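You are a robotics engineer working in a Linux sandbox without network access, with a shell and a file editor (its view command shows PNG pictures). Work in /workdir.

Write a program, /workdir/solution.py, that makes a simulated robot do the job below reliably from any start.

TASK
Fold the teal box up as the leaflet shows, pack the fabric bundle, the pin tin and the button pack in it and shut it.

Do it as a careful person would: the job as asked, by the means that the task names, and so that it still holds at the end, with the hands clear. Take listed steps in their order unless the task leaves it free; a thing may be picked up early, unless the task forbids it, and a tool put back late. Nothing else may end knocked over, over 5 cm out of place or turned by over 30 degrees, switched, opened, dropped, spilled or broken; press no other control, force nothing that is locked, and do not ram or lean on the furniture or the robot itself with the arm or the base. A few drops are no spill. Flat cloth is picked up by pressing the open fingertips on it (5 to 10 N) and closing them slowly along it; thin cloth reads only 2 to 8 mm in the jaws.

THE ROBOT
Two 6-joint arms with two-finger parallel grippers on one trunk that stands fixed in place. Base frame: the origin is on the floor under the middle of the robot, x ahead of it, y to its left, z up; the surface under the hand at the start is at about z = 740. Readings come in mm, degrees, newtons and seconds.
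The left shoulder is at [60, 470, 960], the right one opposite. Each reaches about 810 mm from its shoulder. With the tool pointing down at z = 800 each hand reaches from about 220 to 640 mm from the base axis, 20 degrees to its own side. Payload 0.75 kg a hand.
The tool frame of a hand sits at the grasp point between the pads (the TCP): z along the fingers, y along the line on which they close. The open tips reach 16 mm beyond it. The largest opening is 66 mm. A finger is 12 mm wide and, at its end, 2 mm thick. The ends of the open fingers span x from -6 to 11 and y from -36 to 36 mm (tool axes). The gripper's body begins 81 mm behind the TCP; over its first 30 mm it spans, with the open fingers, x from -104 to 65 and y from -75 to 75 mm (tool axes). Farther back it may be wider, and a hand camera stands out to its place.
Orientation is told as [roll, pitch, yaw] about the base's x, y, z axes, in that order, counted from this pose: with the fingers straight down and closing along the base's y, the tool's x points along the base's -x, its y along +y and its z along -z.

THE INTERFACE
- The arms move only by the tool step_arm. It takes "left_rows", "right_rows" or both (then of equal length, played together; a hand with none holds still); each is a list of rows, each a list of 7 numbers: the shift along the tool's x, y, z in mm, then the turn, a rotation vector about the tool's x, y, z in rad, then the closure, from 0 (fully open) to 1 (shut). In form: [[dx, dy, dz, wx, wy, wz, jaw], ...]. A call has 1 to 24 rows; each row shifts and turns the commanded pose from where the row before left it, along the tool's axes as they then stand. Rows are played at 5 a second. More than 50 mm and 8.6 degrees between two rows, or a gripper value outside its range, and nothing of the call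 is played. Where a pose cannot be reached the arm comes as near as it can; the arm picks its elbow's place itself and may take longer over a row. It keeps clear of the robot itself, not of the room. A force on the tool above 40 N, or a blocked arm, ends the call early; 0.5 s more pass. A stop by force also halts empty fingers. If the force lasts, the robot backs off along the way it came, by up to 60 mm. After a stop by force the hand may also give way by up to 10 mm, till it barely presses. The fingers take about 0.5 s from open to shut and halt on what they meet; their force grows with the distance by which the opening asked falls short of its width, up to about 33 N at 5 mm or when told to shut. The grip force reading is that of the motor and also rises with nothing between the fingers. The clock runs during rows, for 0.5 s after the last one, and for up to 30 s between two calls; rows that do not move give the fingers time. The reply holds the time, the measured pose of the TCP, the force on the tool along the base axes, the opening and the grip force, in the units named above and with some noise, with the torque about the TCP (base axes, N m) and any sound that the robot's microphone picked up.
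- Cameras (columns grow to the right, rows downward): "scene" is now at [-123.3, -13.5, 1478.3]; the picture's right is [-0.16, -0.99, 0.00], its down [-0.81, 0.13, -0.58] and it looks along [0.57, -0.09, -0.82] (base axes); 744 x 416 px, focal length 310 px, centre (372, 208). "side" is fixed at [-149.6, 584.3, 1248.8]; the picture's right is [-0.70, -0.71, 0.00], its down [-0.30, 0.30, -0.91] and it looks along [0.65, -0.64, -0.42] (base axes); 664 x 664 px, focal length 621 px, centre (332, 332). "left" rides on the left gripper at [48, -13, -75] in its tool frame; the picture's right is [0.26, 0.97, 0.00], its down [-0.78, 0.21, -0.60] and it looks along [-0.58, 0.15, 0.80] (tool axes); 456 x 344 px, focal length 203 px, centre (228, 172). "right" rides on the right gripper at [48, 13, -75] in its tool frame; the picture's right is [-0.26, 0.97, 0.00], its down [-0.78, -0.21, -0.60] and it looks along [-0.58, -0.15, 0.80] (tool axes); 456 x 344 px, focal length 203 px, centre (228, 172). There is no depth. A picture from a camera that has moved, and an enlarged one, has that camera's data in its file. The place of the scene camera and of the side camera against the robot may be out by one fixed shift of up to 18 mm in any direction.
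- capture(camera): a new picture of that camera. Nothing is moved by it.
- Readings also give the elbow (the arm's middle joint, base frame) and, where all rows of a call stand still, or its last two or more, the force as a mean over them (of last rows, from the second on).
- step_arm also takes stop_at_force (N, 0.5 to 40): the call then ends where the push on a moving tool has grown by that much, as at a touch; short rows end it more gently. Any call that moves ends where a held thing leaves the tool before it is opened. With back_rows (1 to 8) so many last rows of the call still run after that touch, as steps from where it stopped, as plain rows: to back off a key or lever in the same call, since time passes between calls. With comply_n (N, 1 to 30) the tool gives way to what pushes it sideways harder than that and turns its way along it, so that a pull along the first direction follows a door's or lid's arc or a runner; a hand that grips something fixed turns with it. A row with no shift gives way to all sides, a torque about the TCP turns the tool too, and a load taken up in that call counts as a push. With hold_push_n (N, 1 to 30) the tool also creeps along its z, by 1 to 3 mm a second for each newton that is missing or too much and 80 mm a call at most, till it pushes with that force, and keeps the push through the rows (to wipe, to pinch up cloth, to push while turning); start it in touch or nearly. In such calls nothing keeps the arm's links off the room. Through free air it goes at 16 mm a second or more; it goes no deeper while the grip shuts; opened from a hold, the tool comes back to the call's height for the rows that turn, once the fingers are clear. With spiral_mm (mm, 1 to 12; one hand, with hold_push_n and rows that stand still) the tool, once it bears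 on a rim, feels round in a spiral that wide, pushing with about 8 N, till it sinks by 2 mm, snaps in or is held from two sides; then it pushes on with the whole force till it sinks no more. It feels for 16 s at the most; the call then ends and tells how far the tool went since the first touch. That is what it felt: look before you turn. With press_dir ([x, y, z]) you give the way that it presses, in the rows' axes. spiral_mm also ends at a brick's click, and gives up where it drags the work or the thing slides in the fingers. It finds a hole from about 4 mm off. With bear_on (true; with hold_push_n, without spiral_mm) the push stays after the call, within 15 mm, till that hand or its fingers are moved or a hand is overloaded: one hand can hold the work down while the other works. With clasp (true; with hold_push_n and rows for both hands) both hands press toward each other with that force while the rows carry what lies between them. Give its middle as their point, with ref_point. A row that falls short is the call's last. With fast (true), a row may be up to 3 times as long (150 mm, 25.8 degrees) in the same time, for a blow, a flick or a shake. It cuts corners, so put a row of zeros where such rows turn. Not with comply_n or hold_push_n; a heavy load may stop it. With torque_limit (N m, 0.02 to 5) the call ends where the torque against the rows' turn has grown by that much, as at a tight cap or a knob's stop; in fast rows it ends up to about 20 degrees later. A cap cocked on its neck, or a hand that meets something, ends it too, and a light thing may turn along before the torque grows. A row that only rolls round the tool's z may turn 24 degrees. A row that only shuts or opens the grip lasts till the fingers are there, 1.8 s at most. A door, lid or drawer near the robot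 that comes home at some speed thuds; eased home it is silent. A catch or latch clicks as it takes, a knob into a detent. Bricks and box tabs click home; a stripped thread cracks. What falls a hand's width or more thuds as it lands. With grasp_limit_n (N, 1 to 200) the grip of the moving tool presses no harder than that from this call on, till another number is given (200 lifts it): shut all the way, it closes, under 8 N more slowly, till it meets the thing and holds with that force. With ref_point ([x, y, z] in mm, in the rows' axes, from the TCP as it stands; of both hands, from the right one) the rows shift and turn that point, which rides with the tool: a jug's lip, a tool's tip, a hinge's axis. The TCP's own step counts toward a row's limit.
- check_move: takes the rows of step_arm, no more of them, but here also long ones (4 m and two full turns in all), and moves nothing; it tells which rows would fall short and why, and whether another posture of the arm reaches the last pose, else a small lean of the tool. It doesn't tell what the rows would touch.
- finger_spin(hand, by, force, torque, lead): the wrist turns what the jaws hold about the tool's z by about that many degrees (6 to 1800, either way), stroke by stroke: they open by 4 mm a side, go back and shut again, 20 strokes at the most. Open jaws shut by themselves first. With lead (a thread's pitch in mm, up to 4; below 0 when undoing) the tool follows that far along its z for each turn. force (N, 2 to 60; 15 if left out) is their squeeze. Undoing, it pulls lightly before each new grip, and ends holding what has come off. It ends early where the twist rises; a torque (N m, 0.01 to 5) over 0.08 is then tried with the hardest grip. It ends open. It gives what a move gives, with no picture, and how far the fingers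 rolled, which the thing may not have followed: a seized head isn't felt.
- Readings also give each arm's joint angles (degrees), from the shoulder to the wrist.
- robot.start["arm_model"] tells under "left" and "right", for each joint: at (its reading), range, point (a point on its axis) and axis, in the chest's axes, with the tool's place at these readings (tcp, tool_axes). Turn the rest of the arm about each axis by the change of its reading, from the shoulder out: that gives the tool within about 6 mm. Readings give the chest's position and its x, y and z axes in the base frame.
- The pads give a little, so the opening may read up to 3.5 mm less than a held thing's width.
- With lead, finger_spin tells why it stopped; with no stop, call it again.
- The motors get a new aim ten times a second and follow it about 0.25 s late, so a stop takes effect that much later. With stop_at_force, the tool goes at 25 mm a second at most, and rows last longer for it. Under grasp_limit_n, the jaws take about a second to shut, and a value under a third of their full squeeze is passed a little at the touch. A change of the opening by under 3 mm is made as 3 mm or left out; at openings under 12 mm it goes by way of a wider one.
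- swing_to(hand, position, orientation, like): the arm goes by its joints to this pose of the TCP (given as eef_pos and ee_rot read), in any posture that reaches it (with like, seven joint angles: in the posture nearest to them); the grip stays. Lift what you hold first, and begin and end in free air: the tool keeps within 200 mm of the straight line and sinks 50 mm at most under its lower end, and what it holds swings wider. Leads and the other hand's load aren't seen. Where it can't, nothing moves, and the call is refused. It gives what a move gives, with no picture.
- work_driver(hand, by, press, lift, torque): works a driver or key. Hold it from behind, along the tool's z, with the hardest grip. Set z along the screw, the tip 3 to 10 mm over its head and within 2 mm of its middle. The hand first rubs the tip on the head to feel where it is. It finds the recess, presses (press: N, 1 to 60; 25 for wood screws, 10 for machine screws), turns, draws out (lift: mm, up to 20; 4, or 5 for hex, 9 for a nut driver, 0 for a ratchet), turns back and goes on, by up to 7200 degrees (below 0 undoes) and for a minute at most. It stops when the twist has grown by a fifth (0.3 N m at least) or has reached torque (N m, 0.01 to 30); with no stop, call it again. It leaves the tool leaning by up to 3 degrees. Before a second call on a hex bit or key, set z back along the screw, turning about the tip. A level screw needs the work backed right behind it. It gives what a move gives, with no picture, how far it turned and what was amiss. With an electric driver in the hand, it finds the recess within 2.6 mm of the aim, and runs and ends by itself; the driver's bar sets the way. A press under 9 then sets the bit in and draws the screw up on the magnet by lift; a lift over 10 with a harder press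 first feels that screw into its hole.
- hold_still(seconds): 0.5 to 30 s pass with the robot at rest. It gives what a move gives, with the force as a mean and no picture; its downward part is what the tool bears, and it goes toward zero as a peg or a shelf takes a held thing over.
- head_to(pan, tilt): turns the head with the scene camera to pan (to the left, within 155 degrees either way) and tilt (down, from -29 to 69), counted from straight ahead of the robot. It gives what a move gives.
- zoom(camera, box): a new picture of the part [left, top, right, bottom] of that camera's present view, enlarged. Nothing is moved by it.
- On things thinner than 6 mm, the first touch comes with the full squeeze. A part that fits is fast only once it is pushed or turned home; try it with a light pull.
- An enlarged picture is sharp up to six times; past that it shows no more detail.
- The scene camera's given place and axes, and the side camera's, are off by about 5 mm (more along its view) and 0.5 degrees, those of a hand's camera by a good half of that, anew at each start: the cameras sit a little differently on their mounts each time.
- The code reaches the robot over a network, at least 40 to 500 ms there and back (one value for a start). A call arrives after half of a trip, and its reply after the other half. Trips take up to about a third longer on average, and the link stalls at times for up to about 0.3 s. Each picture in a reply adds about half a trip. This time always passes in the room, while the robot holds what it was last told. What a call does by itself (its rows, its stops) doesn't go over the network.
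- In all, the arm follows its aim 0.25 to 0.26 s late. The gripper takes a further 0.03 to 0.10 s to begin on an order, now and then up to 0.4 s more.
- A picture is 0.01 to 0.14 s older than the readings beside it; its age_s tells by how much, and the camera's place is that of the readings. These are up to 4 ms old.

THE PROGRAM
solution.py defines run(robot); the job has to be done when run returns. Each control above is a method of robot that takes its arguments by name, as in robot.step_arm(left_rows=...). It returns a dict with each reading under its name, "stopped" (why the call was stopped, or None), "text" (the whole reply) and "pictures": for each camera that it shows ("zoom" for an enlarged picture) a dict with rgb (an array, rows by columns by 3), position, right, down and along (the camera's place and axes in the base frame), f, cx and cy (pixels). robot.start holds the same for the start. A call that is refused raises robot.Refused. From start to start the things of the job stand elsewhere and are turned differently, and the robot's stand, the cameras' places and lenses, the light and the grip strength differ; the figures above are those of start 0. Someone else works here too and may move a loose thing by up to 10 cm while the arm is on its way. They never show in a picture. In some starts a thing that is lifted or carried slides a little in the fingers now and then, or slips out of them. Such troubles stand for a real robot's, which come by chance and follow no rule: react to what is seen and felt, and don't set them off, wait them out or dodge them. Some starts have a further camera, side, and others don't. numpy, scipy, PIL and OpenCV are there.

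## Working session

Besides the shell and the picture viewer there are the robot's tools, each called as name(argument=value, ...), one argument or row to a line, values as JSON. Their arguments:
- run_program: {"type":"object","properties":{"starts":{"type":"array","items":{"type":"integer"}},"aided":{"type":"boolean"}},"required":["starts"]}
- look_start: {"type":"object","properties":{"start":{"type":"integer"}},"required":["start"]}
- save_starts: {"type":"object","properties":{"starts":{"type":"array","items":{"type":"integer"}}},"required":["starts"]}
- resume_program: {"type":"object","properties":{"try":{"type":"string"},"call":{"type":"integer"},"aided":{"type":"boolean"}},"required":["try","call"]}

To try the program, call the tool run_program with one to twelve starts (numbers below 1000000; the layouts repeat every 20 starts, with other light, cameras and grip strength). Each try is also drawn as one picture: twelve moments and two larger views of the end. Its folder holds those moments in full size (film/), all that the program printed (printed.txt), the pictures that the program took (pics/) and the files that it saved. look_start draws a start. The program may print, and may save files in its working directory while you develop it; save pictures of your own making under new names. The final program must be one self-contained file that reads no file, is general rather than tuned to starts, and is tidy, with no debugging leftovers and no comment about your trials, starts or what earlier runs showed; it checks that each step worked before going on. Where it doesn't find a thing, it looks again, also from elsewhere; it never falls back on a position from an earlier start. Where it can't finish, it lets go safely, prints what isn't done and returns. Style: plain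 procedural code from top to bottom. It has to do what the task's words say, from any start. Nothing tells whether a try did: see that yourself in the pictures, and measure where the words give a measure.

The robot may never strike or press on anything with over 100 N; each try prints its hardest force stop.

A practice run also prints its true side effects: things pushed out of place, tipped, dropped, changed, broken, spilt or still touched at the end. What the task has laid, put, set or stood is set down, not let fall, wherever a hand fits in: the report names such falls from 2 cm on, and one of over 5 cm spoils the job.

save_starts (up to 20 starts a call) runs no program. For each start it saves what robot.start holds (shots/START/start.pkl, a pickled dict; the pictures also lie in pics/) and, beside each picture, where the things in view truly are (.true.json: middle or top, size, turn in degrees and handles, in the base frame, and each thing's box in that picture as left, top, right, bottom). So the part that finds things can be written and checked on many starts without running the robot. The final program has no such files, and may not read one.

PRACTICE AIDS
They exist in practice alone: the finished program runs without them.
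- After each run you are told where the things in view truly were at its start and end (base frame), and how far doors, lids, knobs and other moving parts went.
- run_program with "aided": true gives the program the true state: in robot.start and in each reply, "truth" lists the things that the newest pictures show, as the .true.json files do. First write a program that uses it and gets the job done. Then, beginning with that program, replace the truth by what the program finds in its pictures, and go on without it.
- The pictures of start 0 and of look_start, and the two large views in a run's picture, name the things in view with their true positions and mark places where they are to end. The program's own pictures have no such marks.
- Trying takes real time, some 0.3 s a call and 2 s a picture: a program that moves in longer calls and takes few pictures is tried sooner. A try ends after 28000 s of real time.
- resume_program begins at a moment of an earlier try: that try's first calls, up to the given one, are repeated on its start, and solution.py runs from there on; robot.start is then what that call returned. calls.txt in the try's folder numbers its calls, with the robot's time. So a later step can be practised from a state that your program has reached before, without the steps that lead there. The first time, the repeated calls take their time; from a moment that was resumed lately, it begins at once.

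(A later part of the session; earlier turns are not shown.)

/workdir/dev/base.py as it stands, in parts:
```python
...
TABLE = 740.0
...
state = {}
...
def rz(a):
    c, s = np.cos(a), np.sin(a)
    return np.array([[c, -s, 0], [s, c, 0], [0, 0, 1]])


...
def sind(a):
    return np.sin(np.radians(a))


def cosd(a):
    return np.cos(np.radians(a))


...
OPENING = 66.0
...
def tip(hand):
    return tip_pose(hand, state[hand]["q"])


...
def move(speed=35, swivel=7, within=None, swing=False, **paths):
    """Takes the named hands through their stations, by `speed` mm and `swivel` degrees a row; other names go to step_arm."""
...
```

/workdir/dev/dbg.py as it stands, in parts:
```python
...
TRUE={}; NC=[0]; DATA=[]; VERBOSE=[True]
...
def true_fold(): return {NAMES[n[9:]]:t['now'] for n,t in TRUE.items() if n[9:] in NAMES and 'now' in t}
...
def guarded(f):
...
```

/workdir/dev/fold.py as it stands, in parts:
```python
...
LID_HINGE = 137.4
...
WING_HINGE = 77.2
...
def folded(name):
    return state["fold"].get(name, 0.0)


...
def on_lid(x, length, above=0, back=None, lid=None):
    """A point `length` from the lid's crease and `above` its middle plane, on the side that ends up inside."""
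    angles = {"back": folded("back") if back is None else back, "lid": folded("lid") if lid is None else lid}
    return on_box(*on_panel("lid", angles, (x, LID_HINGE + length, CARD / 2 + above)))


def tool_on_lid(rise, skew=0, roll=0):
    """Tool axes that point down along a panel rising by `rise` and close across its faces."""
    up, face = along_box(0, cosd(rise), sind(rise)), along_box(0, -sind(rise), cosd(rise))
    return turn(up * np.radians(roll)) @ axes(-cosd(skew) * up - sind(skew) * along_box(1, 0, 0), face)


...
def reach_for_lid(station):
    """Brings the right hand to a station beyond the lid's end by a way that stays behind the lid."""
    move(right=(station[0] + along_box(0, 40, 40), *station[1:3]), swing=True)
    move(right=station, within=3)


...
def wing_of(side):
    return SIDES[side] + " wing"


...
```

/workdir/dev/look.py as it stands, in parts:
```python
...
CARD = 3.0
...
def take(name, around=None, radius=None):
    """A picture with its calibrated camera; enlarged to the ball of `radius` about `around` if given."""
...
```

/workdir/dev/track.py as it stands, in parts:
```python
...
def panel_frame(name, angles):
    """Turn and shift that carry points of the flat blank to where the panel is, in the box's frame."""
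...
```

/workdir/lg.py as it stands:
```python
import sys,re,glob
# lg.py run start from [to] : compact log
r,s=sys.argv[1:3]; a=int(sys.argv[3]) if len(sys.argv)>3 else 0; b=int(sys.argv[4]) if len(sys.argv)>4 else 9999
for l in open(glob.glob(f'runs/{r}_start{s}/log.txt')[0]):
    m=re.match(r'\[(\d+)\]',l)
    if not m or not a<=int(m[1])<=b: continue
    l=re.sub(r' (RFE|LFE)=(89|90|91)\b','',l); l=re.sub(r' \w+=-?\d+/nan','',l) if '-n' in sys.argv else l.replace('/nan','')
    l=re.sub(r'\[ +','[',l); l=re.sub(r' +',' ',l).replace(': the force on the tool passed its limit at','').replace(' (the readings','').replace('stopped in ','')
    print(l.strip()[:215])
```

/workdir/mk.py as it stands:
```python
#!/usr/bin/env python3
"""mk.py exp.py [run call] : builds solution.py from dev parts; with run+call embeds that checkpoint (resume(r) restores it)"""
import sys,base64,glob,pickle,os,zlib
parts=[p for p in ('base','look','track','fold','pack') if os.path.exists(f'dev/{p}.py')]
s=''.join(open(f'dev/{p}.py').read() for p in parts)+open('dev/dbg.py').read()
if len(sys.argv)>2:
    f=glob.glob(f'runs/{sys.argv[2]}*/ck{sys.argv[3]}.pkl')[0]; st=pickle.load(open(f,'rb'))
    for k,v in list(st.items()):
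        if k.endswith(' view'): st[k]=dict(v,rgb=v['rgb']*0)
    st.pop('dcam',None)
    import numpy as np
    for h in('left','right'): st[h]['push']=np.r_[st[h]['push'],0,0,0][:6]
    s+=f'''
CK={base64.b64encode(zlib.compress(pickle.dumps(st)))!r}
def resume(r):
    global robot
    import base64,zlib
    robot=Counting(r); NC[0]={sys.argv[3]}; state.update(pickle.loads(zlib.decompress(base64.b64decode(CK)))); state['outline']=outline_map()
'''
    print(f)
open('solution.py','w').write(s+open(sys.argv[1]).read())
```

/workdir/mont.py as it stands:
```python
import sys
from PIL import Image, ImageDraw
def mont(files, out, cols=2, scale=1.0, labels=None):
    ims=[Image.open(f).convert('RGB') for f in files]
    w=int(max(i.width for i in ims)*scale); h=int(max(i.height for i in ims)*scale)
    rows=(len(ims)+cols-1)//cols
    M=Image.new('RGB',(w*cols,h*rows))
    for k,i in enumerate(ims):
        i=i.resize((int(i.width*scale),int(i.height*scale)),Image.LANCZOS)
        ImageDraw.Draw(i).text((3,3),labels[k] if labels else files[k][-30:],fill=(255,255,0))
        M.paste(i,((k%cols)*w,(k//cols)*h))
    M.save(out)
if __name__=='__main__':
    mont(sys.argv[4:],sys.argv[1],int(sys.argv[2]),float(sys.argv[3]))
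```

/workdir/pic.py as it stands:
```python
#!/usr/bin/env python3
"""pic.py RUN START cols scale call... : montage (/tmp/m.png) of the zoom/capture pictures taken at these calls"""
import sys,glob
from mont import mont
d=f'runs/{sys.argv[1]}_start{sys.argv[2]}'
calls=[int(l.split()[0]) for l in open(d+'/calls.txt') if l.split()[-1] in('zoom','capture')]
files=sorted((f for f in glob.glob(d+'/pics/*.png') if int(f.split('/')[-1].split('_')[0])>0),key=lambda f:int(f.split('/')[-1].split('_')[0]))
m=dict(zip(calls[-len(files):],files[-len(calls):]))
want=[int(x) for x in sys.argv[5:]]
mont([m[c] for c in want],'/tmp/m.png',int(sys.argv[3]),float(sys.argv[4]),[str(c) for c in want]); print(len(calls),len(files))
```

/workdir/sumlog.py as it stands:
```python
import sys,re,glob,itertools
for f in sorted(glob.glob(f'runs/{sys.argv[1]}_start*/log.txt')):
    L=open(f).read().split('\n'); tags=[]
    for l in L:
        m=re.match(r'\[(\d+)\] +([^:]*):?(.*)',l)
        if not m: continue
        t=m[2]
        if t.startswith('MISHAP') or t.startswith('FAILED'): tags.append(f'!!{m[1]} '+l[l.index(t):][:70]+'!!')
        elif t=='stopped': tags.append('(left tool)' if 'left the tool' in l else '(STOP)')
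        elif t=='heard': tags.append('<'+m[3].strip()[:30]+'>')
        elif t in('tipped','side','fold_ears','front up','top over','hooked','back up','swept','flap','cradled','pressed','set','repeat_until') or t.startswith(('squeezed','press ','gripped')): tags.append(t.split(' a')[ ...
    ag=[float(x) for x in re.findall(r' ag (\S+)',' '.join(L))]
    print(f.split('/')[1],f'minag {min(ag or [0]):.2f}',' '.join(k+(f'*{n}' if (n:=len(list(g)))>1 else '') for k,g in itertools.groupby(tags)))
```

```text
truly, parts that move: teal box right side turns from 90 (shut) to 0 (open) degrees: -0 at the start, -0 to 142.9 on the way, 89.6 at the end; teal box right front ear turns from 90 (shut) to 0 (open) degrees: -0 at the start, -18.9 to 145.1 on the way, 89.6 at the end; teal box right back ear turns from 90 (shut) to 0 (open) degrees: 0 at the start, -18.8 to 142.6 on the way, 89.4 at the end; teal box front wall turns from 90 (shut) to 0 (open) degrees: -0 at the start, -0 to 90.6 on the way, 89.5 at the end; teal box wall top turns from 90 (shut) to 0 (open) degrees: -0 at the start, -0.2 to 96.1 on the way, 79.5 at the end; teal box inner wall turns from 90 (shut) to 0 (open) degrees: -0 at the start, -0 to 109.7 on the way, 99.6 at the end; teal box back wall turns from 90 (shut) to 0 (open) degrees: -0 at the start, -2.1 to 90.6 on the way, 87.5 at the end; teal box left side turns from 90 (shut) to 0 (open) degrees: -0 at the start, -0 to 135.8 on the way, 88.7 at the end
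end 594 box [397, 30, 741] y-177 t0 RS=90 RFE=90 LFE=90 FW=90 WT=80 IW=100 L=92 LF=88 RW=93

start 22: the program ran to its end; ended at 1159 s after 567 calls; force stops 0; side effects: none; picture: runs/060_start22/film.png
truly, at the start (base frame, mm): teal box middle [459.0, -90.0, 741.0], turned -150.0 degrees; fabric bundle middle [353.0, 280.0, 749.0], turned 127.0 degrees; teal box inside top [459.0, -91.0, 743.0], turned -150.0 degrees; pin tin middle [455.0, 275.0, 749.0], turned -37.0 degrees; button pack middle [601.0, 262.0, 749.0], turned -54.0 degrees; teal box right front ear middle [310.0, -46.0, 741.0], turned to -0.0 degrees (shut 90.0, open 0.0); teal box right side middle [366.0, -143.0, 741.0], turned to -0.0 degrees (shut 90.0, open 0.0); teal box front wall middle [403.0, 8.0, 741.0], turned to -0.0 degrees (shut 90.0, open 0.0); teal box wall top middle [388.0, 33.0, 741.0], turned to -0.0 degrees (shut 90.0, open 0.0); teal box inner wall middle [374.0, 57.0, 741.0], turned to -0.0 degrees (shut 90.0, open 0.0); teal box right back ear middle [422.0, -240.0, 741.0], turned to 0.0 degrees (shut 90.0, open 0.0); teal box left front ear middle [495.0, 61.0, 741.0], turned to -0.0 degrees (shut 90.0, open 0.0); teal box back wall middle [515.0, -187.0, 741.0], turned to -0.0 degrees (shut 90.0, open 0.0); teal box left side middle [552.0, -36.0, 741.0], turned to -0.0 degrees (shut 90.0, open 0.0)
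truly, at the end (base frame, mm): teal box middle [395.0, 30.0, 741.0], turned -176.0 degrees; fabric bundle middle [399.0, -4.0, 752.0], turned -176.0 degrees; teal box inside top [395.0, 28.0, 743.0], turned -176.0 degrees; pin tin middle [418.0, 57.0, 752.0], turned -100.0 degrees; button pack middle [361.0, 55.0, 752.0], turned 5.0 degrees; folded yellow t-shirt middle [468.0, -653.0, 771.0], turned -89.0 degrees; folded yellow t-shirt middle [466.0, -650.0, 750.0], turned -91.0 degrees; teal box wall top middle [389.0, 113.0, 793.0], turned to 80.4 degrees (shut 90.0, open 0.0); teal box front wall middle [389.0, 117.0, 767.0], turned to 89.5 degrees (shut 90.0, open 0.0); teal box inner wall middle [390.0, 110.0, 768.0], turned to 98.7 degrees (shut 90.0, open 0.0); teal box left front ear middle [442.0, 117.0, 767.0], turned to 89.6 degrees (shut 90.0, open 0.0); teal box lid flap middle [390.0, 105.0, 773.0], turned to 87.7 degrees (shut 90.0, open 0.0); teal box right front ear middle [337.0, 109.0, 767.0], turned to 89.6 degrees (shut 90.0, open 0.0); teal box lid middle [396.0, 23.0, 793.0], turned to 91.9 degrees (shut 90.0, open 0.0); teal box left lid wing middle [471.0, 32.0, 774.0], turned to 92.7 degrees (shut 90.0, open 0.0); teal box left side middle [477.0, 36.0, 767.0], turned to 89.4 degrees (shut 90.0, open 0.0)
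truly, parts that move: teal box right front ear turns from 90 (shut) to 0 (open) degrees: -0 at the start, -19.7 to 144.4 on the way, 89.6 at the end; teal box right side turns from 90 (shut) to 0 (open) degrees: -0 at the start, -0 to 143.2 on the way, 88.7 at the end; teal box front wall turns from 90 (shut) to 0 (open) degrees: -0 at the start, -0 to 90.8 on the way, 89.5 at the end; teal box wall top turns from 90 (shut) to 0 (open) degrees: -0 at the start, -0.2 to 95.9 on the way, 80.4 at the end; teal box inner wall turns from 90 (shut) to 0 (open) degrees: -0 at the start, -0 to 103.1 on the way, 98.7 at the end; teal box right back ear turns from 90 (shut) to 0 (open) degrees: 0 at the start, -19.7 to 141.1 on the way, 89.4 at the end; teal box left front ear turns from 90 (shut) to 0 (open) degrees: -0 at the start, -3.2 to 140.8 on the way, 89.6 at the end; teal box back wall turns from 90 (shut) to 0 (open) degrees: -0 at the start, -2.1 to 90.5 on the way, 87.5 at the end
end 567 box [395, 30, 741] y-176 t0 LS=89 RFE=90 LFE=90 FW=90 WT=80 IW=99 L=92 LF=88 LW=93

start 23: the program ran to its end; ended at 1087 s after 558 calls; force stops 0; side effects: none; picture: runs/060_start23/film.png
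truly, at the start (base frame, mm): teal box middle [370.0, -107.0, 741.0], turned -163.0 degrees; fabric bundle middle [359.0, 262.0, 749.0], turned -89.0 degrees; teal box inside top [371.0, -109.0, 743.0], turned -163.0 degrees; pin tin middle [476.0, 234.0, 749.0], turned -4.0 degrees; button pack middle [497.0, 337.0, 749.0], turned 134.0 degrees; teal box front wall middle [337.0, 0.0, 741.0], turned to -0.0 degrees (shut 90.0, open 0.0); teal box wall top middle [329.0, 28.0, 741.0], turned to -0.0 degrees (shut 90.0, open 0.0); teal box inner wall middle [320.0, 55.0, 741.0], turned to -0.0 degrees (shut 90.0, open 0.0); teal box right front ear middle [235.0, -31.0, 741.0], turned to -0.0 degrees (shut 90.0, open 0.0); teal box right side middle [268.0, -139.0, 741.0], turned to -0.0 degrees (shut 90.0, open 0.0); teal box left front ear middle [439.0, 32.0, 741.0], turned to -0.0 degrees (shut 90.0, open 0.0); teal box left side middle [473.0, -76.0, 741.0], turned to -0.0 degrees (shut 90.0, open 0.0); teal box back wall middle [403.0, -214.0, 741.0], turned to -0.0 degrees (shut 90.0, open 0.0); teal box right back ear middle [301.0, -245.0, 741.0], turned to 0.0 degrees (shut 90.0, open 0.0); teal box left back ear middle [505.0, -182.0, 741.0], turned to 0.0 degrees (shut 90.0, open 0.0); teal box lid middle [435.0, -317.0, 741.0], turned to 0.0 degrees (shut 90.0, open 0.0)
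truly, at the end (base frame, mm): teal box middle [399.0, 25.0, 741.0], turned -177.0 degrees; fabric bundle middle [398.0, -8.0, 752.0], turned 3.0 degrees; teal box inside top [399.0, 23.0, 743.0], turned -177.0 degrees; pin tin middle [423.0, 53.0, 752.0], turned -61.0 degrees; button pack middle [364.0, 50.0, 752.0], turned -178.0 degrees; folded yellow t-shirt middle [368.0, -653.0, 771.0], turned -89.0 degrees; folded yellow t-shirt middle [366.0, -650.0, 750.0], turned -91.0 degrees; teal box wall top middle [395.0, 108.0, 793.0], turned to 87.1 degrees (shut 90.0, open 0.0); teal box front wall middle [395.0, 111.0, 767.0], turned to 89.4 degrees (shut 90.0, open 0.0); teal box right front ear middle [343.0, 106.0, 767.0], turned to 89.6 degrees (shut 90.0, open 0.0); teal box inner wall middle [395.0, 104.0, 768.0], turned to 92.1 degrees (shut 90.0, open 0.0); teal box left front ear middle [447.0, 110.0, 767.0], turned to 89.6 degrees (shut 90.0, open 0.0); teal box lid flap middle [395.0, 100.0, 769.0], turned to 86.6 degrees (shut 90.0, open 0.0); thread cone middle [645.0, 615.0, 771.0], turned -90.0 degrees; teal box lid middle [399.0, 17.0, 791.0], turned to 93.2 degrees (shut 90.0, open 0.0); teal box right side middle [317.0, 21.0, 767.0], turned to 89.6 degrees (shut 90.0, open 0.0)
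truly, parts that move: teal box front wall turns from 90 (shut) to 0 (open) degrees: -0 at the start, -0 to 90.7 on the way, 89.4 at the end; teal box wall top turns from 90 (shut) to 0 (open) degrees: -0 at the start, -0.1 to 96 on the way, 87.1 at the end; teal box inner wall turns from 90 (shut) to 0 (open) degrees: -0 at the start, -0 to 107.8 on the way, 92.1 at the end; teal box right front ear turns from 90 (shut) to 0 (open) degrees: -0 at the start, -21.8 to 147.8 on the way, 89.6 at the end; teal box right side turns from 90 (shut) to 0 (open) degrees: -0 at the start, -0 to 144 on the way, 89.6 at the end; teal box left front ear turns from 90 (shut) to 0 (open) degrees: -0 at the start, -1 to 141.7 on the way, 89.6 at the end; teal box left side turns from 90 (shut) to 0 (open) degrees: -0 at the start, -0 to 134.7 on the way, 89 at the end; teal box back wall turns from 90 (shut) to 0 (open) degrees: -0 at the start, -2.1 to 90.5 on the way, 87.6 at the end
end 558 box [399, 25, 741] y-177 t0 RS=90 RFE=90 LFE=90 FW=89 WT=87 IW=92 L=93 LF=87

start 33: the program ran to its end; ended at 1108 s after 591 calls; force stops 0; side effects: none; picture: runs/060_start33/film.png
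truly, at the start (base frame, mm): teal box middle [395.0, -23.0, 741.0], turned 175.0 degrees; fabric bundle middle [391.0, 321.0, 749.0], turned -92.0 degrees; teal box inside top [394.0, -25.0, 743.0], turned 175.0 degrees; pin tin middle [488.0, 309.0, 749.0], turned 62.0 degrees; button pack middle [312.0, 246.0, 749.0], turned 36.0 degrees; teal box right side middle [288.0, -13.0, 741.0], turned to -0.0 degrees (shut 90.0, open 0.0); teal box right back ear middle [278.0, -125.0, 741.0], turned to 0.0 degrees (shut 90.0, open 0.0); teal box right front ear middle [298.0, 99.0, 741.0], turned to -0.0 degrees (shut 90.0, open 0.0); teal box back wall middle [385.0, -135.0, 741.0], turned to -0.0 degrees (shut 90.0, open 0.0); teal box front wall middle [405.0, 89.0, 741.0], turned to -0.0 degrees (shut 90.0, open 0.0); teal box wall top middle [407.0, 118.0, 741.0], turned to -0.0 degrees (shut 90.0, open 0.0); teal box right lid wing middle [278.0, -236.0, 741.0], turned to 0.0 degrees (shut 90.0, open 0.0); teal box left side middle [501.0, -32.0, 741.0], turned to -0.0 degrees (shut 90.0, open 0.0); teal box inner wall middle [410.0, 146.0, 741.0], turned to -0.0 degrees (shut 90.0, open 0.0); teal box lid middle [375.0, -241.0, 741.0], turned to 0.0 degrees (shut 90.0, open 0.0); teal box left back ear middle [491.0, -144.0, 741.0], turned to 0.0 degrees (shut 90.0, open 0.0)
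truly, at the end (base frame, mm): teal box middle [400.0, 33.0, 741.0], turned -177.0 degrees; fabric bundle middle [403.0, -2.0, 752.0], turned 3.0 degrees; teal box inside top [400.0, 31.0, 743.0], turned -177.0 degrees; pin tin middle [424.0, 60.0, 752.0], turned 7.0 degrees; button pack middle [362.0, 62.0, 752.0], turned 3.0 degrees; folded yellow t-shirt middle [368.0, -653.0, 771.0], turned -89.0 degrees; folded yellow t-shirt middle [366.0, -650.0, 750.0], turned -91.0 degrees; teal box wall top middle [396.0, 117.0, 793.0], turned to 86.9 degrees (shut 90.0, open 0.0); teal box front wall middle [396.0, 120.0, 767.0], turned to 89.4 degrees (shut 90.0, open 0.0); teal box lid flap middle [396.0, 108.0, 775.0], turned to 88.1 degrees (shut 90.0, open 0.0); teal box right front ear middle [343.0, 114.0, 767.0], turned to 89.6 degrees (shut 90.0, open 0.0); teal box inner wall middle [396.0, 113.0, 768.0], turned to 92.3 degrees (shut 90.0, open 0.0); teal box left front ear middle [448.0, 119.0, 767.0], turned to 89.6 degrees (shut 90.0, open 0.0); thread cone middle [645.0, 615.0, 771.0], turned -90.0 degrees; teal box lid middle [400.0, 26.0, 794.0], turned to 91.4 degrees (shut 90.0, open 0.0); teal box right lid wing middle [324.0, 26.0, 774.0], turned to 90.8 degrees (shut 90.0, open 0.0)
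truly, parts that move: teal box right side turns from 90 (shut) to 0 (open) degrees: -0 at the start, -0 to 144.1 on the way, 89.1 at the end; teal box right back ear turns from 90 (shut) to 0 (open) degrees: 0 at the start, -22 to 146.1 on the way, 89.4 at the end; teal box right front ear turns from 90 (shut) to 0 (open) degrees: -0 at the start, -22 to 146.2 on the way, 89.6 at the end; teal box back wall turns from 90 (shut) to 0 (open) degrees: -0 at the start, -2.1 to 90.5 on the way, 87.4 at the end; teal box front wall turns from 90 (shut) to 0 (open) degrees: -0 at the start, -0 to 90.8 on the way, 89.4 at the end; teal box wall top turns from 90 (shut) to 0 (open) degrees: -0 at the start, -0.1 to 96.8 on the way, 86.9 at the end; teal box right lid wing turns from 90 (shut) to 0 (open) degrees: 0 at the start, 0 to 154.5 on the way, 90.8 at the end; teal box left side turns from 90 (shut) to 0 (open) degrees: -0 at the start, -0 to 134.1 on the way, 89 at the end
end 591 box [400, 33, 741] y-177 t0 RFE=90 LFE=90 FW=89 WT=87 IW=92 L=91 LF=88 RW=91

start 28: the program ran to its end; ended at 1176 s after 574 calls; force stops 0; side effects: none; picture: runs/060_start28/film.png
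truly, at the start (base frame, mm): teal box middle [347.0, -41.0, 741.0], turned -142.0 degrees; fabric bundle middle [267.0, 383.0, 749.0], turned -145.0 degrees; teal box inside top [348.0, -42.0, 743.0], turned -142.0 degrees; pin tin middle [361.0, 314.0, 749.0], turned -98.0 degrees; button pack middle [477.0, 330.0, 749.0], turned -21.0 degrees; teal box front wall middle [278.0, 48.0, 741.0], turned to -0.0 degrees (shut 90.0, open 0.0); teal box wall top middle [260.0, 71.0, 741.0], turned to -0.0 degrees (shut 90.0, open 0.0); teal box right front ear middle [193.0, -18.0, 741.0], turned to -0.0 degrees (shut 90.0, open 0.0); teal box inner wall middle [243.0, 93.0, 741.0], turned to -0.0 degrees (shut 90.0, open 0.0); teal box right side middle [262.0, -107.0, 741.0], turned to -0.0 degrees (shut 90.0, open 0.0); teal box left front ear middle [362.0, 114.0, 741.0], turned to -0.0 degrees (shut 90.0, open 0.0); teal box left side middle [431.0, 25.0, 741.0], turned to -0.0 degrees (shut 90.0, open 0.0); teal box back wall middle [416.0, -129.0, 741.0], turned to -0.0 degrees (shut 90.0, open 0.0); teal box right back ear middle [331.0, -195.0, 741.0], turned to 0.0 degrees (shut 90.0, open 0.0); teal box left back ear middle [500.0, -63.0, 741.0], turned to 0.0 degrees (shut 90.0, open 0.0); teal box lid middle [481.0, -214.0, 741.0], turned to 0.0 degrees (shut 90.0, open 0.0)
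truly, at the end (base frame, mm): teal box middle [397.0, 31.0, 741.0], turned -177.0 degrees; fabric bundle middle [398.0, 1.0, 752.0], turned 4.0 degrees; teal box inside top [398.0, 29.0, 743.0], turned -177.0 degrees; pin tin middle [420.0, 58.0, 752.0], turned -159.0 degrees; button pack middle [360.0, 58.0, 752.0], turned 4.0 degrees; folded yellow t-shirt middle [368.0, -603.0, 771.0], turned -89.0 degrees; folded yellow t-shirt middle [366.0, -600.0, 750.0], turned -91.0 degrees; teal box wall top middle [393.0, 114.0, 793.0], turned to 85.1 degrees (shut 90.0, open 0.0); teal box front wall middle [393.0, 117.0, 767.0], turned to 89.5 degrees (shut 90.0, open 0.0); teal box inner wall middle [393.0, 110.0, 768.0], turned to 94.1 degrees (shut 90.0, open 0.0); teal box right front ear middle [341.0, 111.0, 767.0], turned to 89.6 degrees (shut 90.0, open 0.0); teal box lid flap middle [393.0, 106.0, 773.0], turned to 87.6 degrees (shut 90.0, open 0.0); teal box left front ear middle [445.0, 117.0, 767.0], turned to 89.6 degrees (shut 90.0, open 0.0); teal box lid middle [398.0, 23.0, 793.0], turned to 92.0 degrees (shut 90.0, open 0.0); teal box right lid wing middle [321.0, 23.0, 773.0], turned to 91.3 degrees (shut 90.0, open 0.0); teal box right side middle [316.0, 26.0, 767.0], turned to 89.5 degrees (shut 90.0, open 0.0)
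truly, parts that move: teal box front wall turns from 90 (shut) to 0 (open) degrees: -0 at the start, -0 to 90.7 on the way, 89.5 at the end; teal box wall top turns from 90 (shut) to 0 (open) degrees: -0 at the start, -0.2 to 96.2 on the way, 85.1 at the end; teal box right front ear turns from 90 (shut) to 0 (open) degrees: -0 at the start, -19.8 to 148.1 on the way, 89.6 at the end; teal box inner wall turns from 90 (shut) to 0 (open) degrees: -0 at the start, -0 to 107.5 on the way, 94.1 at the end; teal box right side turns from 90 (shut) to 0 (open) degrees: -0 at the start, -0 to 143.3 on the way, 89.5 at the end; teal box left front ear turns from 90 (shut) to 0 (open) degrees: -0 at the start, -3.1 to 142.2 on the way, 89.6 at the end; teal box left side turns from 90 (shut) to 0 (open) degrees: -0 at the start, -0 to 136 on the way, 88.9 at the end; teal box back wall turns from 90 (shut) to 0 (open) degrees: -0 at the start, -2.1 to 90.5 on the way, 87.5 at the end
end 574 box [397, 31, 741] y-177 t0 RS=90 RFE=90 LFE=90 FW=90 WT=85 IW=94 L=92 LF=88 RW=91

start 34: the program ran to its end; ended at 1064 s after 592 calls; force stops 0; side effects: none; picture: runs/060_start34/film.png
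truly, at the start (base frame, mm): teal box middle [391.0, -64.0, 741.0], turned -154.0 degrees; fabric bundle middle [299.0, 333.0, 749.0], turned 40.0 degrees; teal box inside top [392.0, -65.0, 743.0], turned -154.0 degrees; pin tin middle [445.0, 225.0, 749.0], turned 39.0 degrees; button pack middle [551.0, 262.0, 749.0], turned -17.0 degrees; teal box right side middle [294.0, -111.0, 741.0], turned to -0.0 degrees (shut 90.0, open 0.0); teal box front wall middle [342.0, 37.0, 741.0], turned to -0.0 degrees (shut 90.0, open 0.0); teal box right front ear middle [245.0, -9.0, 741.0], turned to -0.0 degrees (shut 90.0, open 0.0); teal box back wall middle [440.0, -165.0, 741.0], turned to -0.0 degrees (shut 90.0, open 0.0); teal box right back ear middle [343.0, -211.0, 741.0], turned to 0.0 degrees (shut 90.0, open 0.0); teal box wall top middle [329.0, 63.0, 741.0], turned to -0.0 degrees (shut 90.0, open 0.0); teal box left side middle [487.0, -17.0, 741.0], turned to -0.0 degrees (shut 90.0, open 0.0); teal box inner wall middle [317.0, 89.0, 741.0], turned to -0.0 degrees (shut 90.0, open 0.0); teal box left front ear middle [438.0, 84.0, 741.0], turned to -0.0 degrees (shut 90.0, open 0.0); teal box left back ear middle [536.0, -118.0, 741.0], turned to 0.0 degrees (shut 90.0, open 0.0); teal box lid middle [487.0, -261.0, 741.0], turned to 0.0 degrees (shut 90.0, open 0.0)
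truly, at the end (base frame, mm): teal box middle [401.0, 28.0, 741.0], turned -178.0 degrees; fabric bundle middle [402.0, 0.0, 752.0], turned 2.0 degrees; teal box inside top [402.0, 26.0, 743.0], turned -178.0 degrees; pin tin middle [424.0, 57.0, 752.0], turned -22.0 degrees; button pack middle [362.0, 59.0, 752.0], turned 3.0 degrees; folded yellow t-shirt middle [368.0, -653.0, 771.0], turned -89.0 degrees; folded yellow t-shirt middle [366.0, -650.0, 750.0], turned -91.0 degrees; teal box wall top middle [398.0, 111.0, 793.0], turned to 79.4 degrees (shut 90.0, open 0.0); teal box front wall middle [398.0, 115.0, 767.0], turned to 89.5 degrees (shut 90.0, open 0.0); teal box right front ear middle [346.0, 109.0, 767.0], turned to 89.6 degrees (shut 90.0, open 0.0); teal box inner wall middle [398.0, 108.0, 769.0], turned to 99.6 degrees (shut 90.0, open 0.0); teal box lid flap middle [398.0, 103.0, 771.0], turned to 87.1 degrees (shut 90.0, open 0.0); teal box left front ear middle [450.0, 114.0, 767.0], turned to 89.6 degrees (shut 90.0, open 0.0); thread cone middle [645.0, 615.0, 771.0], turned -90.0 degrees; teal box lid middle [402.0, 21.0, 792.0], turned to 92.6 degrees (shut 90.0, open 0.0); teal box right side middle [320.0, 25.0, 767.0], turned to 89.5 degrees (shut 90.0, open 0.0)
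truly, parts that move: teal box right side turns from 90 (shut) to 0 (open) degrees: -0 at the start, -0 to 142.7 on the way, 89.5 at the end; teal box front wall turns from 90 (shut) to 0 (open) degrees: -0 at the start, -0 to 90.5 on the way, 89.5 at the end; teal box right front ear turns from 90 (shut) to 0 (open) degrees: -0 at the start, -18.2 to 147.3 on the way, 89.6 at the end; teal box back wall turns from 90 (shut) to 0 (open) degrees: -0 at the start, -2.1 to 90.5 on the way, 87.5 at the end; teal box right back ear turns from 90 (shut) to 0 (open) degrees: 0 at the start, -18.2 to 143.3 on the way, 89.4 at the end; teal box wall top turns from 90 (shut) to 0 (open) degrees: -0 at the start, -0.1 to 96.1 on the way, 79.4 at the end; teal box left side turns from 90 (shut) to 0 (open) degrees: -0 at the start, -0 to 136.9 on the way, 88.7 at the end; teal box inner wall turns from 90 (shut) to 0 (open) degrees: -0 at the start, -0 to 109.7 on the way, 99.6 at the end
end 592 box [401, 28, 741] y-178 t0 RS=90 RFE=90 LFE=90 FW=90 WT=79 IW=100 L=93 LF=87

start 36: the program ran to its end; ended at 965 s after 524 calls; force stops 0; side effects: none; picture: runs/060_start36/film.png
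truly, at the start (base frame, mm): teal box middle [452.0, -23.0, 741.0], turned -169.0 degrees; fabric bundle middle [384.0, 347.0, 749.0], turned -28.0 degrees; teal box inside top [453.0, -25.0, 743.0], turned -169.0 degrees; pin tin middle [494.0, 360.0, 749.0], turned 163.0 degrees; button pack middle [549.0, 270.0, 749.0], turned -158.0 degrees; teal box right side middle [347.0, -43.0, 741.0], turned to -0.0 degrees (shut 90.0, open 0.0); teal box right front ear middle [326.0, 68.0, 741.0], turned to -0.0 degrees (shut 90.0, open 0.0); teal box right back ear middle [368.0, -153.0, 741.0], turned to 0.0 degrees (shut 90.0, open 0.0); teal box front wall middle [431.0, 87.0, 741.0], turned to -0.0 degrees (shut 90.0, open 0.0); teal box wall top middle [426.0, 116.0, 741.0], turned to -0.0 degrees (shut 90.0, open 0.0); teal box inner wall middle [421.0, 144.0, 741.0], turned to -0.0 degrees (shut 90.0, open 0.0); teal box back wall middle [473.0, -133.0, 741.0], turned to -0.0 degrees (shut 90.0, open 0.0); teal box left side middle [557.0, -3.0, 741.0], turned to -0.0 degrees (shut 90.0, open 0.0); teal box left front ear middle [536.0, 108.0, 741.0], turned to -0.0 degrees (shut 90.0, open 0.0); teal box right lid wing middle [399.0, -260.0, 741.0], turned to 0.0 degrees (shut 90.0, open 0.0); teal box left back ear middle [578.0, -113.0, 741.0], turned to 0.0 degrees (shut 90.0, open 0.0)
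truly, at the end (base frame, mm): teal box middle [398.0, 32.0, 741.0], turned -177.0 degrees; fabric bundle middle [398.0, -2.0, 752.0], turned 3.0 degrees; teal box inside top [398.0, 31.0, 743.0], turned -177.0 degrees; pin tin middle [423.0, 60.0, 752.0], turned 76.0 degrees; button pack middle [361.0, 60.0, 752.0], turned -178.0 degrees; folded yellow t-shirt middle [468.0, -653.0, 771.0], turned -89.0 degrees; folded yellow t-shirt middle [466.0, -650.0, 750.0], turned -91.0 degrees; teal box wall top middle [394.0, 116.0, 793.0], turned to 80.8 degrees (shut 90.0, open 0.0); teal box front wall middle [394.0, 119.0, 767.0], turned to 89.5 degrees (shut 90.0, open 0.0); teal box lid flap middle [395.0, 107.0, 775.0], turned to 88.2 degrees (shut 90.0, open 0.0); teal box inner wall middle [395.0, 112.0, 768.0], turned to 98.3 degrees (shut 90.0, open 0.0); teal box right front ear middle [342.0, 113.0, 767.0], turned to 89.6 degrees (shut 90.0, open 0.0); teal box left front ear middle [447.0, 118.0, 767.0], turned to 89.6 degrees (shut 90.0, open 0.0); teal box lid middle [399.0, 25.0, 794.0], turned to 91.3 degrees (shut 90.0, open 0.0); teal box right lid wing middle [322.0, 25.0, 775.0], turned to 92.3 degrees (shut 90.0, open 0.0); teal box right side middle [317.0, 28.0, 767.0], turned to 89.4 degrees (shut 90.0, open 0.0)
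truly, parts that move: teal box right side turns from 90 (shut) to 0 (open) degrees: -0 at the start, -0 to 141.7 on the way, 89.4 at the end; teal box right front ear turns from 90 (shut) to 0 (open) degrees: -0 at the start, -14.8 to 146 on the way, 89.6 at the end; teal box right back ear turns from 90 (shut) to 0 (open) degrees: 0 at the start, -14.8 to 141.3 on the way, 89.4 at the end; teal box front wall turns from 90 (shut) to 0 (open) degrees: -0 at the start, -0 to 90.8 on the way, 89.5 at the end; teal box wall top turns from 90 (shut) to 0 (open) degrees: -0 at the start, -0 to 96 on the way, 80.8 at the end; teal box inner wall turns from 90 (shut) to 0 (open) degrees: -0 at the start, -0 to 109.3 on the way, 98.3 at the end; teal box back wall turns from 90 (shut) to 0 (open) degrees: -0 at the start, -2.1 to 90.5 on the way, 87.4 at the end; teal box left side turns from 90 (shut) to 0 (open) degrees: -0 at the start, -0 to 136.2 on the way, 88.7 at the end
end 524 box [398, 32, 741] y-177 t0 RS=89 RFE=90 LFE=90 FW=90 WT=81 IW=98 L=91 LF=88 RW=92

start 32: the program ran to its end; ended at 1056 s after 569 calls; force stops 0; side effects: none; picture: runs/060_start32/film.png
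truly, at the start (base frame, mm): teal box middle [497.0, -67.0, 741.0], turned -157.0 degrees; fabric bundle middle [342.0, 267.0, 749.0], turned -103.0 degrees; teal box inside top [497.0, -69.0, 743.0], turned -157.0 degrees; pin tin middle [607.0, 272.0, 749.0], turned -60.0 degrees; button pack middle [503.0, 304.0, 749.0], turned 103.0 degrees; teal box right front ear middle [354.0, -7.0, 741.0], turned to -0.0 degrees (shut 90.0, open 0.0); teal box right side middle [398.0, -110.0, 741.0], turned to -0.0 degrees (shut 90.0, open 0.0); teal box front wall middle [452.0, 36.0, 741.0], turned to -0.0 degrees (shut 90.0, open 0.0); teal box inner wall middle [430.0, 88.0, 741.0], turned to -0.0 degrees (shut 90.0, open 0.0); teal box wall top middle [441.0, 62.0, 741.0], turned to -0.0 degrees (shut 90.0, open 0.0); teal box right back ear middle [443.0, -212.0, 741.0], turned to 0.0 degrees (shut 90.0, open 0.0); teal box left front ear middle [550.0, 78.0, 741.0], turned to -0.0 degrees (shut 90.0, open 0.0); teal box back wall middle [541.0, -171.0, 741.0], turned to -0.0 degrees (shut 90.0, open 0.0); teal box left side middle [595.0, -25.0, 741.0], turned to -0.0 degrees (shut 90.0, open 0.0); teal box right lid wing middle [496.0, -310.0, 741.0], turned to 0.0 degrees (shut 90.0, open 0.0)
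truly, at the end (base frame, mm): teal box middle [398.0, 38.0, 741.0], turned -176.0 degrees; fabric bundle middle [398.0, 6.0, 752.0], turned 4.0 degrees; teal box inside top [398.0, 36.0, 743.0], turned -176.0 degrees; pin tin middle [419.0, 63.0, 752.0], turned 23.0 degrees; button pack middle [359.0, 66.0, 752.0], turned -177.0 degrees; folded yellow t-shirt middle [468.0, -653.0, 771.0], turned -89.0 degrees; folded yellow t-shirt middle [466.0, -650.0, 750.0], turned -91.0 degrees; teal box wall top middle [393.0, 121.0, 793.0], turned to 80.3 degrees (shut 90.0, open 0.0); teal box front wall middle [392.0, 124.0, 767.0], turned to 89.5 degrees (shut 90.0, open 0.0); teal box inner wall middle [393.0, 117.0, 768.0], turned to 98.8 degrees (shut 90.0, open 0.0); teal box right front ear middle [340.0, 118.0, 767.0], turned to 89.6 degrees (shut 90.0, open 0.0); teal box lid flap middle [393.0, 113.0, 773.0], turned to 87.6 degrees (shut 90.0, open 0.0); teal box left front ear middle [445.0, 124.0, 767.0], turned to 89.6 degrees (shut 90.0, open 0.0); teal box lid middle [398.0, 30.0, 793.0], turned to 92.0 degrees (shut 90.0, open 0.0); teal box right lid wing middle [321.0, 29.0, 773.0], turned to 89.4 degrees (shut 90.0, open 0.0); teal box right side middle [316.0, 33.0, 767.0], turned to 89.5 degrees (shut 90.0, open 0.0)
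truly, parts that move: teal box right front ear turns from 90 (shut) to 0 (open) degrees: -0 at the start, -24 to 147.2 on the way, 89.6 at the end; teal box right side turns from 90 (shut) to 0 (open) degrees: -0 at the start, -0 to 144.8 on the way, 89.5 at the end; teal box front wall turns from 90 (shut) to 0 (open) degrees: -0 at the start, -0 to 90.7 on the way, 89.5 at the end; teal box inner wall turns from 90 (shut) to 0 (open) degrees: -0 at the start, -0 to 108.6 on the way, 98.8 at the end; teal box wall top turns from 90 (shut) to 0 (open) degrees: -0 at the start, -0.1 to 96.2 on the way, 80.3 at the end; teal box right back ear turns from 90 (shut) to 0 (open) degrees: 0 at the start, -23.9 to 141 on the way, 89.4 at the end; teal box left front ear turns from 90 (shut) to 0 (open) degrees: -0 at the start, -3.4 to 142.6 on the way, 89.6 at the end; teal box back wall turns from 90 (shut) to 0 (open) degrees: -0 at the start, -2 to 90.5 on the way, 87.5 at the end
end 569 box [398, 38, 741] y-176 t0 RS=90 RFE=90 LFE=90 FW=90 WT=80 IW=99 L=92 LF=88 RW=89
```

```bash
cd /workdir && python3 sumlog.py 060 | cut -c1-330; python3 lg.py 060 37 325 400 | cut -c1-230 | sed -e 's/RS=89 LS=89 //' -e 's/RBE=8[45] LBE=8[45] //' -e 's/FW=89 WT=8. IW=9. //'
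```

```text
060_start22 minag 0.92 tipped*2 side*2 fold_ears*2 front up top over (left tool) squeezed 18 <click, click> press 22 hooked back up (left tool) swept (left tool)*2 swept flap gripped set gripped set gripped set cradled pressed
060_start23 minag 0.91 tipped*2 side*2 fold_ears*2 front up top over (left tool) squeezed 18 <click, click> press 22 hooked back up (left tool) swept (left tool)*2 swept flap gripped set gripped set gripped set cradled pressed
060_start25 minag 0.91 tipped*2 side*2 fold_ears*2 front up top over (left tool)*2 squeezed 18 <click, click> press 22 hooked*2 back up (left tool) swept (left tool) swept flap gripped set gripped set gripped set cradled pressed
060_start28 minag 0.91 tipped*2 side*2 fold_ears*2 front up top over squeezed 18 <click, click> press 22 hooked back up (left tool) swept (left tool) swept flap gripped set gripped set gripped set cradled pressed
060_start30 minag 0.92 (STOP) !!89 MISHAP stopped in row 5 (left hand): the force on the tool passed its !! repeat_until tipped side*2 fold_ears*2 front up top over squeezed 18 <click, click> press 22 hooked back up swept (left tool) swept flap gripped set gripped set gripped set cradled pressed
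060_start32 minag 0.91 tipped*3 side*2 fold_ears*2 front up top over (left tool) squeezed 18 <click, click> press 22 hooked back up (left tool)*2 swept*2 flap gripped set gripped set gripped set cradled pressed
060_start33 minag 0.91 tipped*2 side*2 fold_ears*2 front up top over squeezed 18 <click, click> press 22 hooked*2 back up (left tool) swept (left tool)*2 swept flap gripped set gripped set gripped set cradled pressed
060_start34 minag 0.91 tipped*2 side*2 fold_ears*2 front up top over (left tool) squeezed 18 <click, click> press 22 hooked*2 back up (left tool) swept (left tool) swept flap gripped set gripped set gripped set cradled pressed
060_start36 minag 0.92 tipped side*2 fold_ears*2 front up top over squeezed 18 press 22 <click, click> press 27 hooked back up (left tool)*2 swept (left tool)*2 swept flap gripped set gripped set gripped set cradled pressed
060_start37 minag 0.92 tipped*2 side*2 fold_ears*2 front up top over squeezed 18 <click, click> press 22 hooked back up swept*4 !!393 FAILED Trouble("the near wing doesn't stay folded")!!
[327] locate_lid: at [402 16] y182 err [-0.8 -4. -1.2] t0 ag 0.94 BW=48/38 L=-5/4 LF=-4 RBE=92/85 LBE=92/85 ; IW=93 WT=87
[339] locate_lid: at [403 18] y182 err [-0.3 -3. -1.4] t0 ag 0.92 BW=48/39 L=-5/1 LF=-5 RBE=88/85 LBE=89/85 RW=56 ; IW=93 WT=87
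[343] round wing: box [403, 21, 741] y-177 t0 BW=39 L=3 RW=61 | l p=[0 33 7] e=[0 -3 2] F=[0 4 29] w=64.2 | r p=[84 213 116] e=[0 -1 1] F=[6 3 4] w=64.0
[346] swept: box [403, 21, 741] y-177 t0 RBE=87 LBE=87 BW=54 L=5 RW=61 | l p=[0 33 7] e=[0 -3 2] F=[0 3 29] w=64.5 | r p=[52 194 136] e=[-1 -3 4] F=[8 3 1] w=13.5
[352] locate_lid: at [403 20] y183 err [-0.2 -1.5 -0.4] t0 ag 0.93 BW=43/40 L=2/4 LF=-5 RBE=87/85 LBE=88/85 RW=59 ; IW=93 WT=87
[358] round wing: box [403, 21, 741] y-177 t0 BW=40 L=4 RW=61 | l p=[1 34 7] e=[0 -3 2] F=[0 3 29] w=64.5 | r p=[83 214 116] e=[-1 0 0] F=[-7 -3 -4] w=65.8
[361] swept: box [404, 21, 741] y-177 t0 RBE=87 LBE=87 BW=54 L=6 RW=61 | l p=[1 34 7] e=[0 -4 2] F=[0 3 30] w=64.5 | r p=[54 195 134] e=[0 -2 3] F=[8 3 1] w=13.0
[367] locate_lid: at [403 20] y183 err [-1.2 -1.5 -0.4] t0 ag 0.93 BW=43/40 L=2/4 LF=-5 RBE=86/85 LBE=87/85 RW=59 ; IW=93 WT=86
[371] round wing: box [404, 22, 741] y-177 t0 BW=40 L=4 RW=61 | l p=[1 35 7] e=[0 -4 2] F=[0 3 30] w=64.5 | r p=[84 214 116] e=[0 0 0] F=[7 3 4] w=65.5
[374] swept: box [404, 22, 741] y-177 t0 RBE=87 LBE=87 BW=54 L=6 RW=61 | l p=[1 34 7] e=[0 -4 2] F=[-1 2 30] w=64.5 | r p=[53 196 134] e=[0 -1 2] F=[7 3 1] w=13.0
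[380] locate_lid: at [403 21] y183 err [-1.2 -1. -0.4] t0 ag 0.93 BW=43/40 L=2/4 LF=-5 RBE=86/85 LBE=86/85 RW=58 ; IW=93 WT=86
[384] round wing: box [404, 22, 741] y-177 t0 BW=40 L=4 RW=61 | l p=[0 35 7] e=[-1 -4 2] F=[0 3 28] w=64.5 | r p=[86 214 116] e=[1 0 1] F=[6 3 4] w=66.0
[387] swept: box [404, 22, 741] y-177 t0 RBE=87 LBE=87 BW=54 L=6 RW=61 | l p=[0 35 7] e=[-1 -4 2] F=[-1 4 30] w=64.5 | r p=[53 196 133] e=[-1 -1 2] F=[7 2 2] w=13.2
[393] locate_lid: at [403 22] y183 err [-1.2 -0.5 -0.2] t0 ag 0.93 BW=42/40 L=3/4 LF=-5 RBE=84/85 LBE=85/85 RW=58 ; IW=93 WT=86
[393] FAILED Trouble("the near wing doesn't stay folded")
[394] failed: box [404, 22, 741] y-177 t0 BW=40 L=4 | l p=[0 35 7] e=[-1 -4 2] F=[-1 3 29] w=64.5
```

```bash
cd /workdir && for s in 30 37 25 22 23 33 28 34 36 32; do echo -n "$s: "; grep -hE "swept|locate_lid.*[RL]W=[0-9]+/" runs/060_start$s/log.txt | sed -E 's/.*swept.* ([RL]W=[0-9]+) \|.*/max \1/; s/.*swept.*/max ?/; s/.*locate_lid.*BW=([0-9]+)\/[0-9nan]+ L=(-?[0-9]+).* ([RL]W=[0-9]+\/[0-9nan]+) .*/(\1+\2) \3/' | tr '\n' ';' | sed 's/\/nan//g'; echo; done
```

```text
30: (40+12) RW=66;max RW=154;(40+12) RW=89;(38+13) LW=66;max LW=155;(44+6) LW=93;
37: (48+-5) RW=56;max RW=61;(43+2) RW=59;max RW=61;(43+2) RW=59;max RW=61;(43+2) RW=58;max RW=61;(42+3) RW=58;
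25: (42+-5) RW=65;max RW=157;(41+-3) RW=95;(40+-3) LW=62;max LW=154;(34+6) LW=90;
22: (41+7) RW=64;max RW=157;(37+13) RW=96;(34+16) LW=67;max LW=156;(36+13) LW=91;
23: (41+4) RW=62;max RW=156;(39+6) RW=93;(40+5) LW=67;max LW=158;(40+6) LW=94;
33: (41+-4) RW=62;max RW=154;(41+-4) RW=92;(40+-4) LW=62;max LW=155;(36+4) LW=93;
28: (38+14) RW=67;max RW=156;(37+15) RW=94;(33+18) LW=62;max LW=156;(34+18) LW=89;
34: (40+-5) RW=63;max RW=154;(37+3) RW=91;(39+-4) LW=66;max LW=155;(38+1) LW=92;
36: (40+8) RW=64;max RW=157;(40+8) RW=95;(37+12) LW=63;max LW=156;(40+9) LW=90;
32: (42+9) RW=64;max RW=152;(37+15) RW=91;(36+15) LW=66;max LW=158;(39+11) LW=90;
```

```bash
cd /workdir && python3 pic.py 060 37 2 0.9 358 361 && cp /tmp/m.png /tmp/a.png && grep -E "round wing|swept" runs/060_start22/log.txt | cut -c1-8 | tr '\n' ' ' && python3 pic.py 060 22 2 0.9 $(grep -E "round wing|swept" runs/060_start22/log.txt | head -2 | sed -E 's/\[([0-9]+)\].*/\1/') && python3 -c "
from PIL import Image
a=Image.open('/tmp/a.png');b=Image.open('/tmp/m.png')
m=Image.new('RGB',(max(a.width,b.width),a.height+b.height));m.paste(a,(0,0));m.paste(b,(0,a.height));m.save('/tmp/m.png')"
```

```text
105 105
[344]    [348]    [379]    [383]    161 161
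```

View /tmp/m.png

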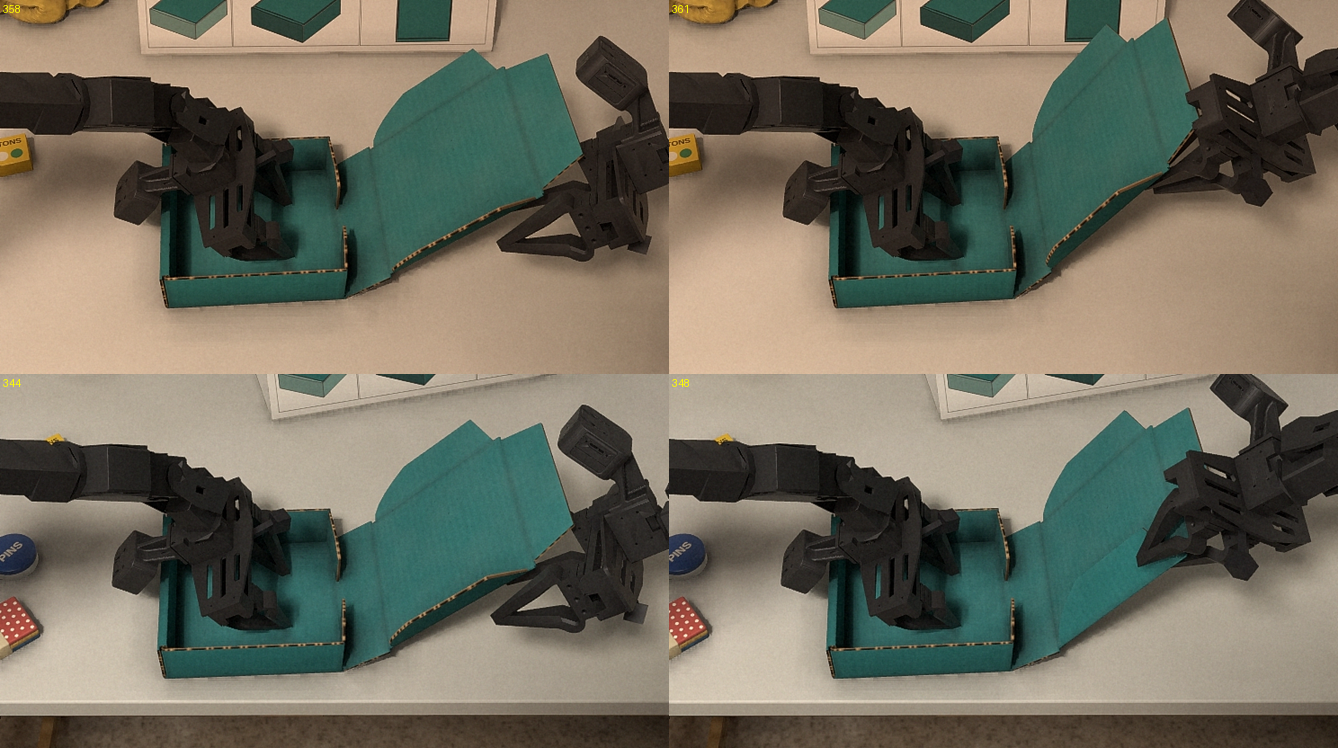

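```bash
cd /workdir && cat > dev/g7.py <<'EOF'
def job():
    side=1
    back, lid, start = folded("back"), folded("lid"), folded(wing_of(side))
    def jaws(rear, roll, skew, gap, lift=0, length=120):
        out, above = rear + rz(np.radians(-roll))[:2, :2] @ [5, gap / 2]
        point = on_lid(side * (WING_HINGE + out), length, above, back + lift / 2, lid + lift / 2)
        return point, tool_on_lid(back + lid + lift, side * skew, side * roll), gap
    def around(length=120):
        return jaws((-24, -19), 60, 8, OPENING, 0, length)
    def book(angle, gap=0):
        roll = min(50, 90 - angle / 2)
        out, above = rz(np.radians(angle))[:2, :2] @ [30, -CARD / 2]
        width = (above + CARD / 2) / cosd(roll)
        return jaws((out - width * sind(roll), -CARD / 2), roll, min(25, 0.8 * roll), max(gap, width), max(5, 46 - back - lid))
    def look(tag):
        take('right'); take('scene',on_lid(80,120),90)
        f=true_fold(); t=TRUE['teal box']; B=rz(np.radians(t['yaw'])); c=np.r_[t['centre'][:2],TABLE]
        Rl,sh=panel_frame('lid',f); p,R=tip('right'); g=state['reply']['right_width']; o=[]
        for sg in(1,-1):
            q=Rl.T@(B.T@(p+sg*R[:,1]*g/2-c)-sh); o.append((q-[WING_HINGE,LID_HINGE,1.5]).round())
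        print(NC[0],tag,f"BW={f.get('back')} L={f.get('lid')} RW={f.get('near wing')} w={g}",*o)
    reach_for_lid(around(225))
    move(right=around(), speed=20, within=2); look('around')
    move(right=book(start,OPENING), speed=5, swivel=4); look('lifted')
    for a in (start,68,77,98,118):
        move(right=book(a), speed=5, swivel=4); look(f'book {a}')
def run(r):
    resume(r); guarded(job)
EOF
python3 mk.py dev/g7.py 060_start37 339
```

```text
runs/060_start37/ck339.pkl
```

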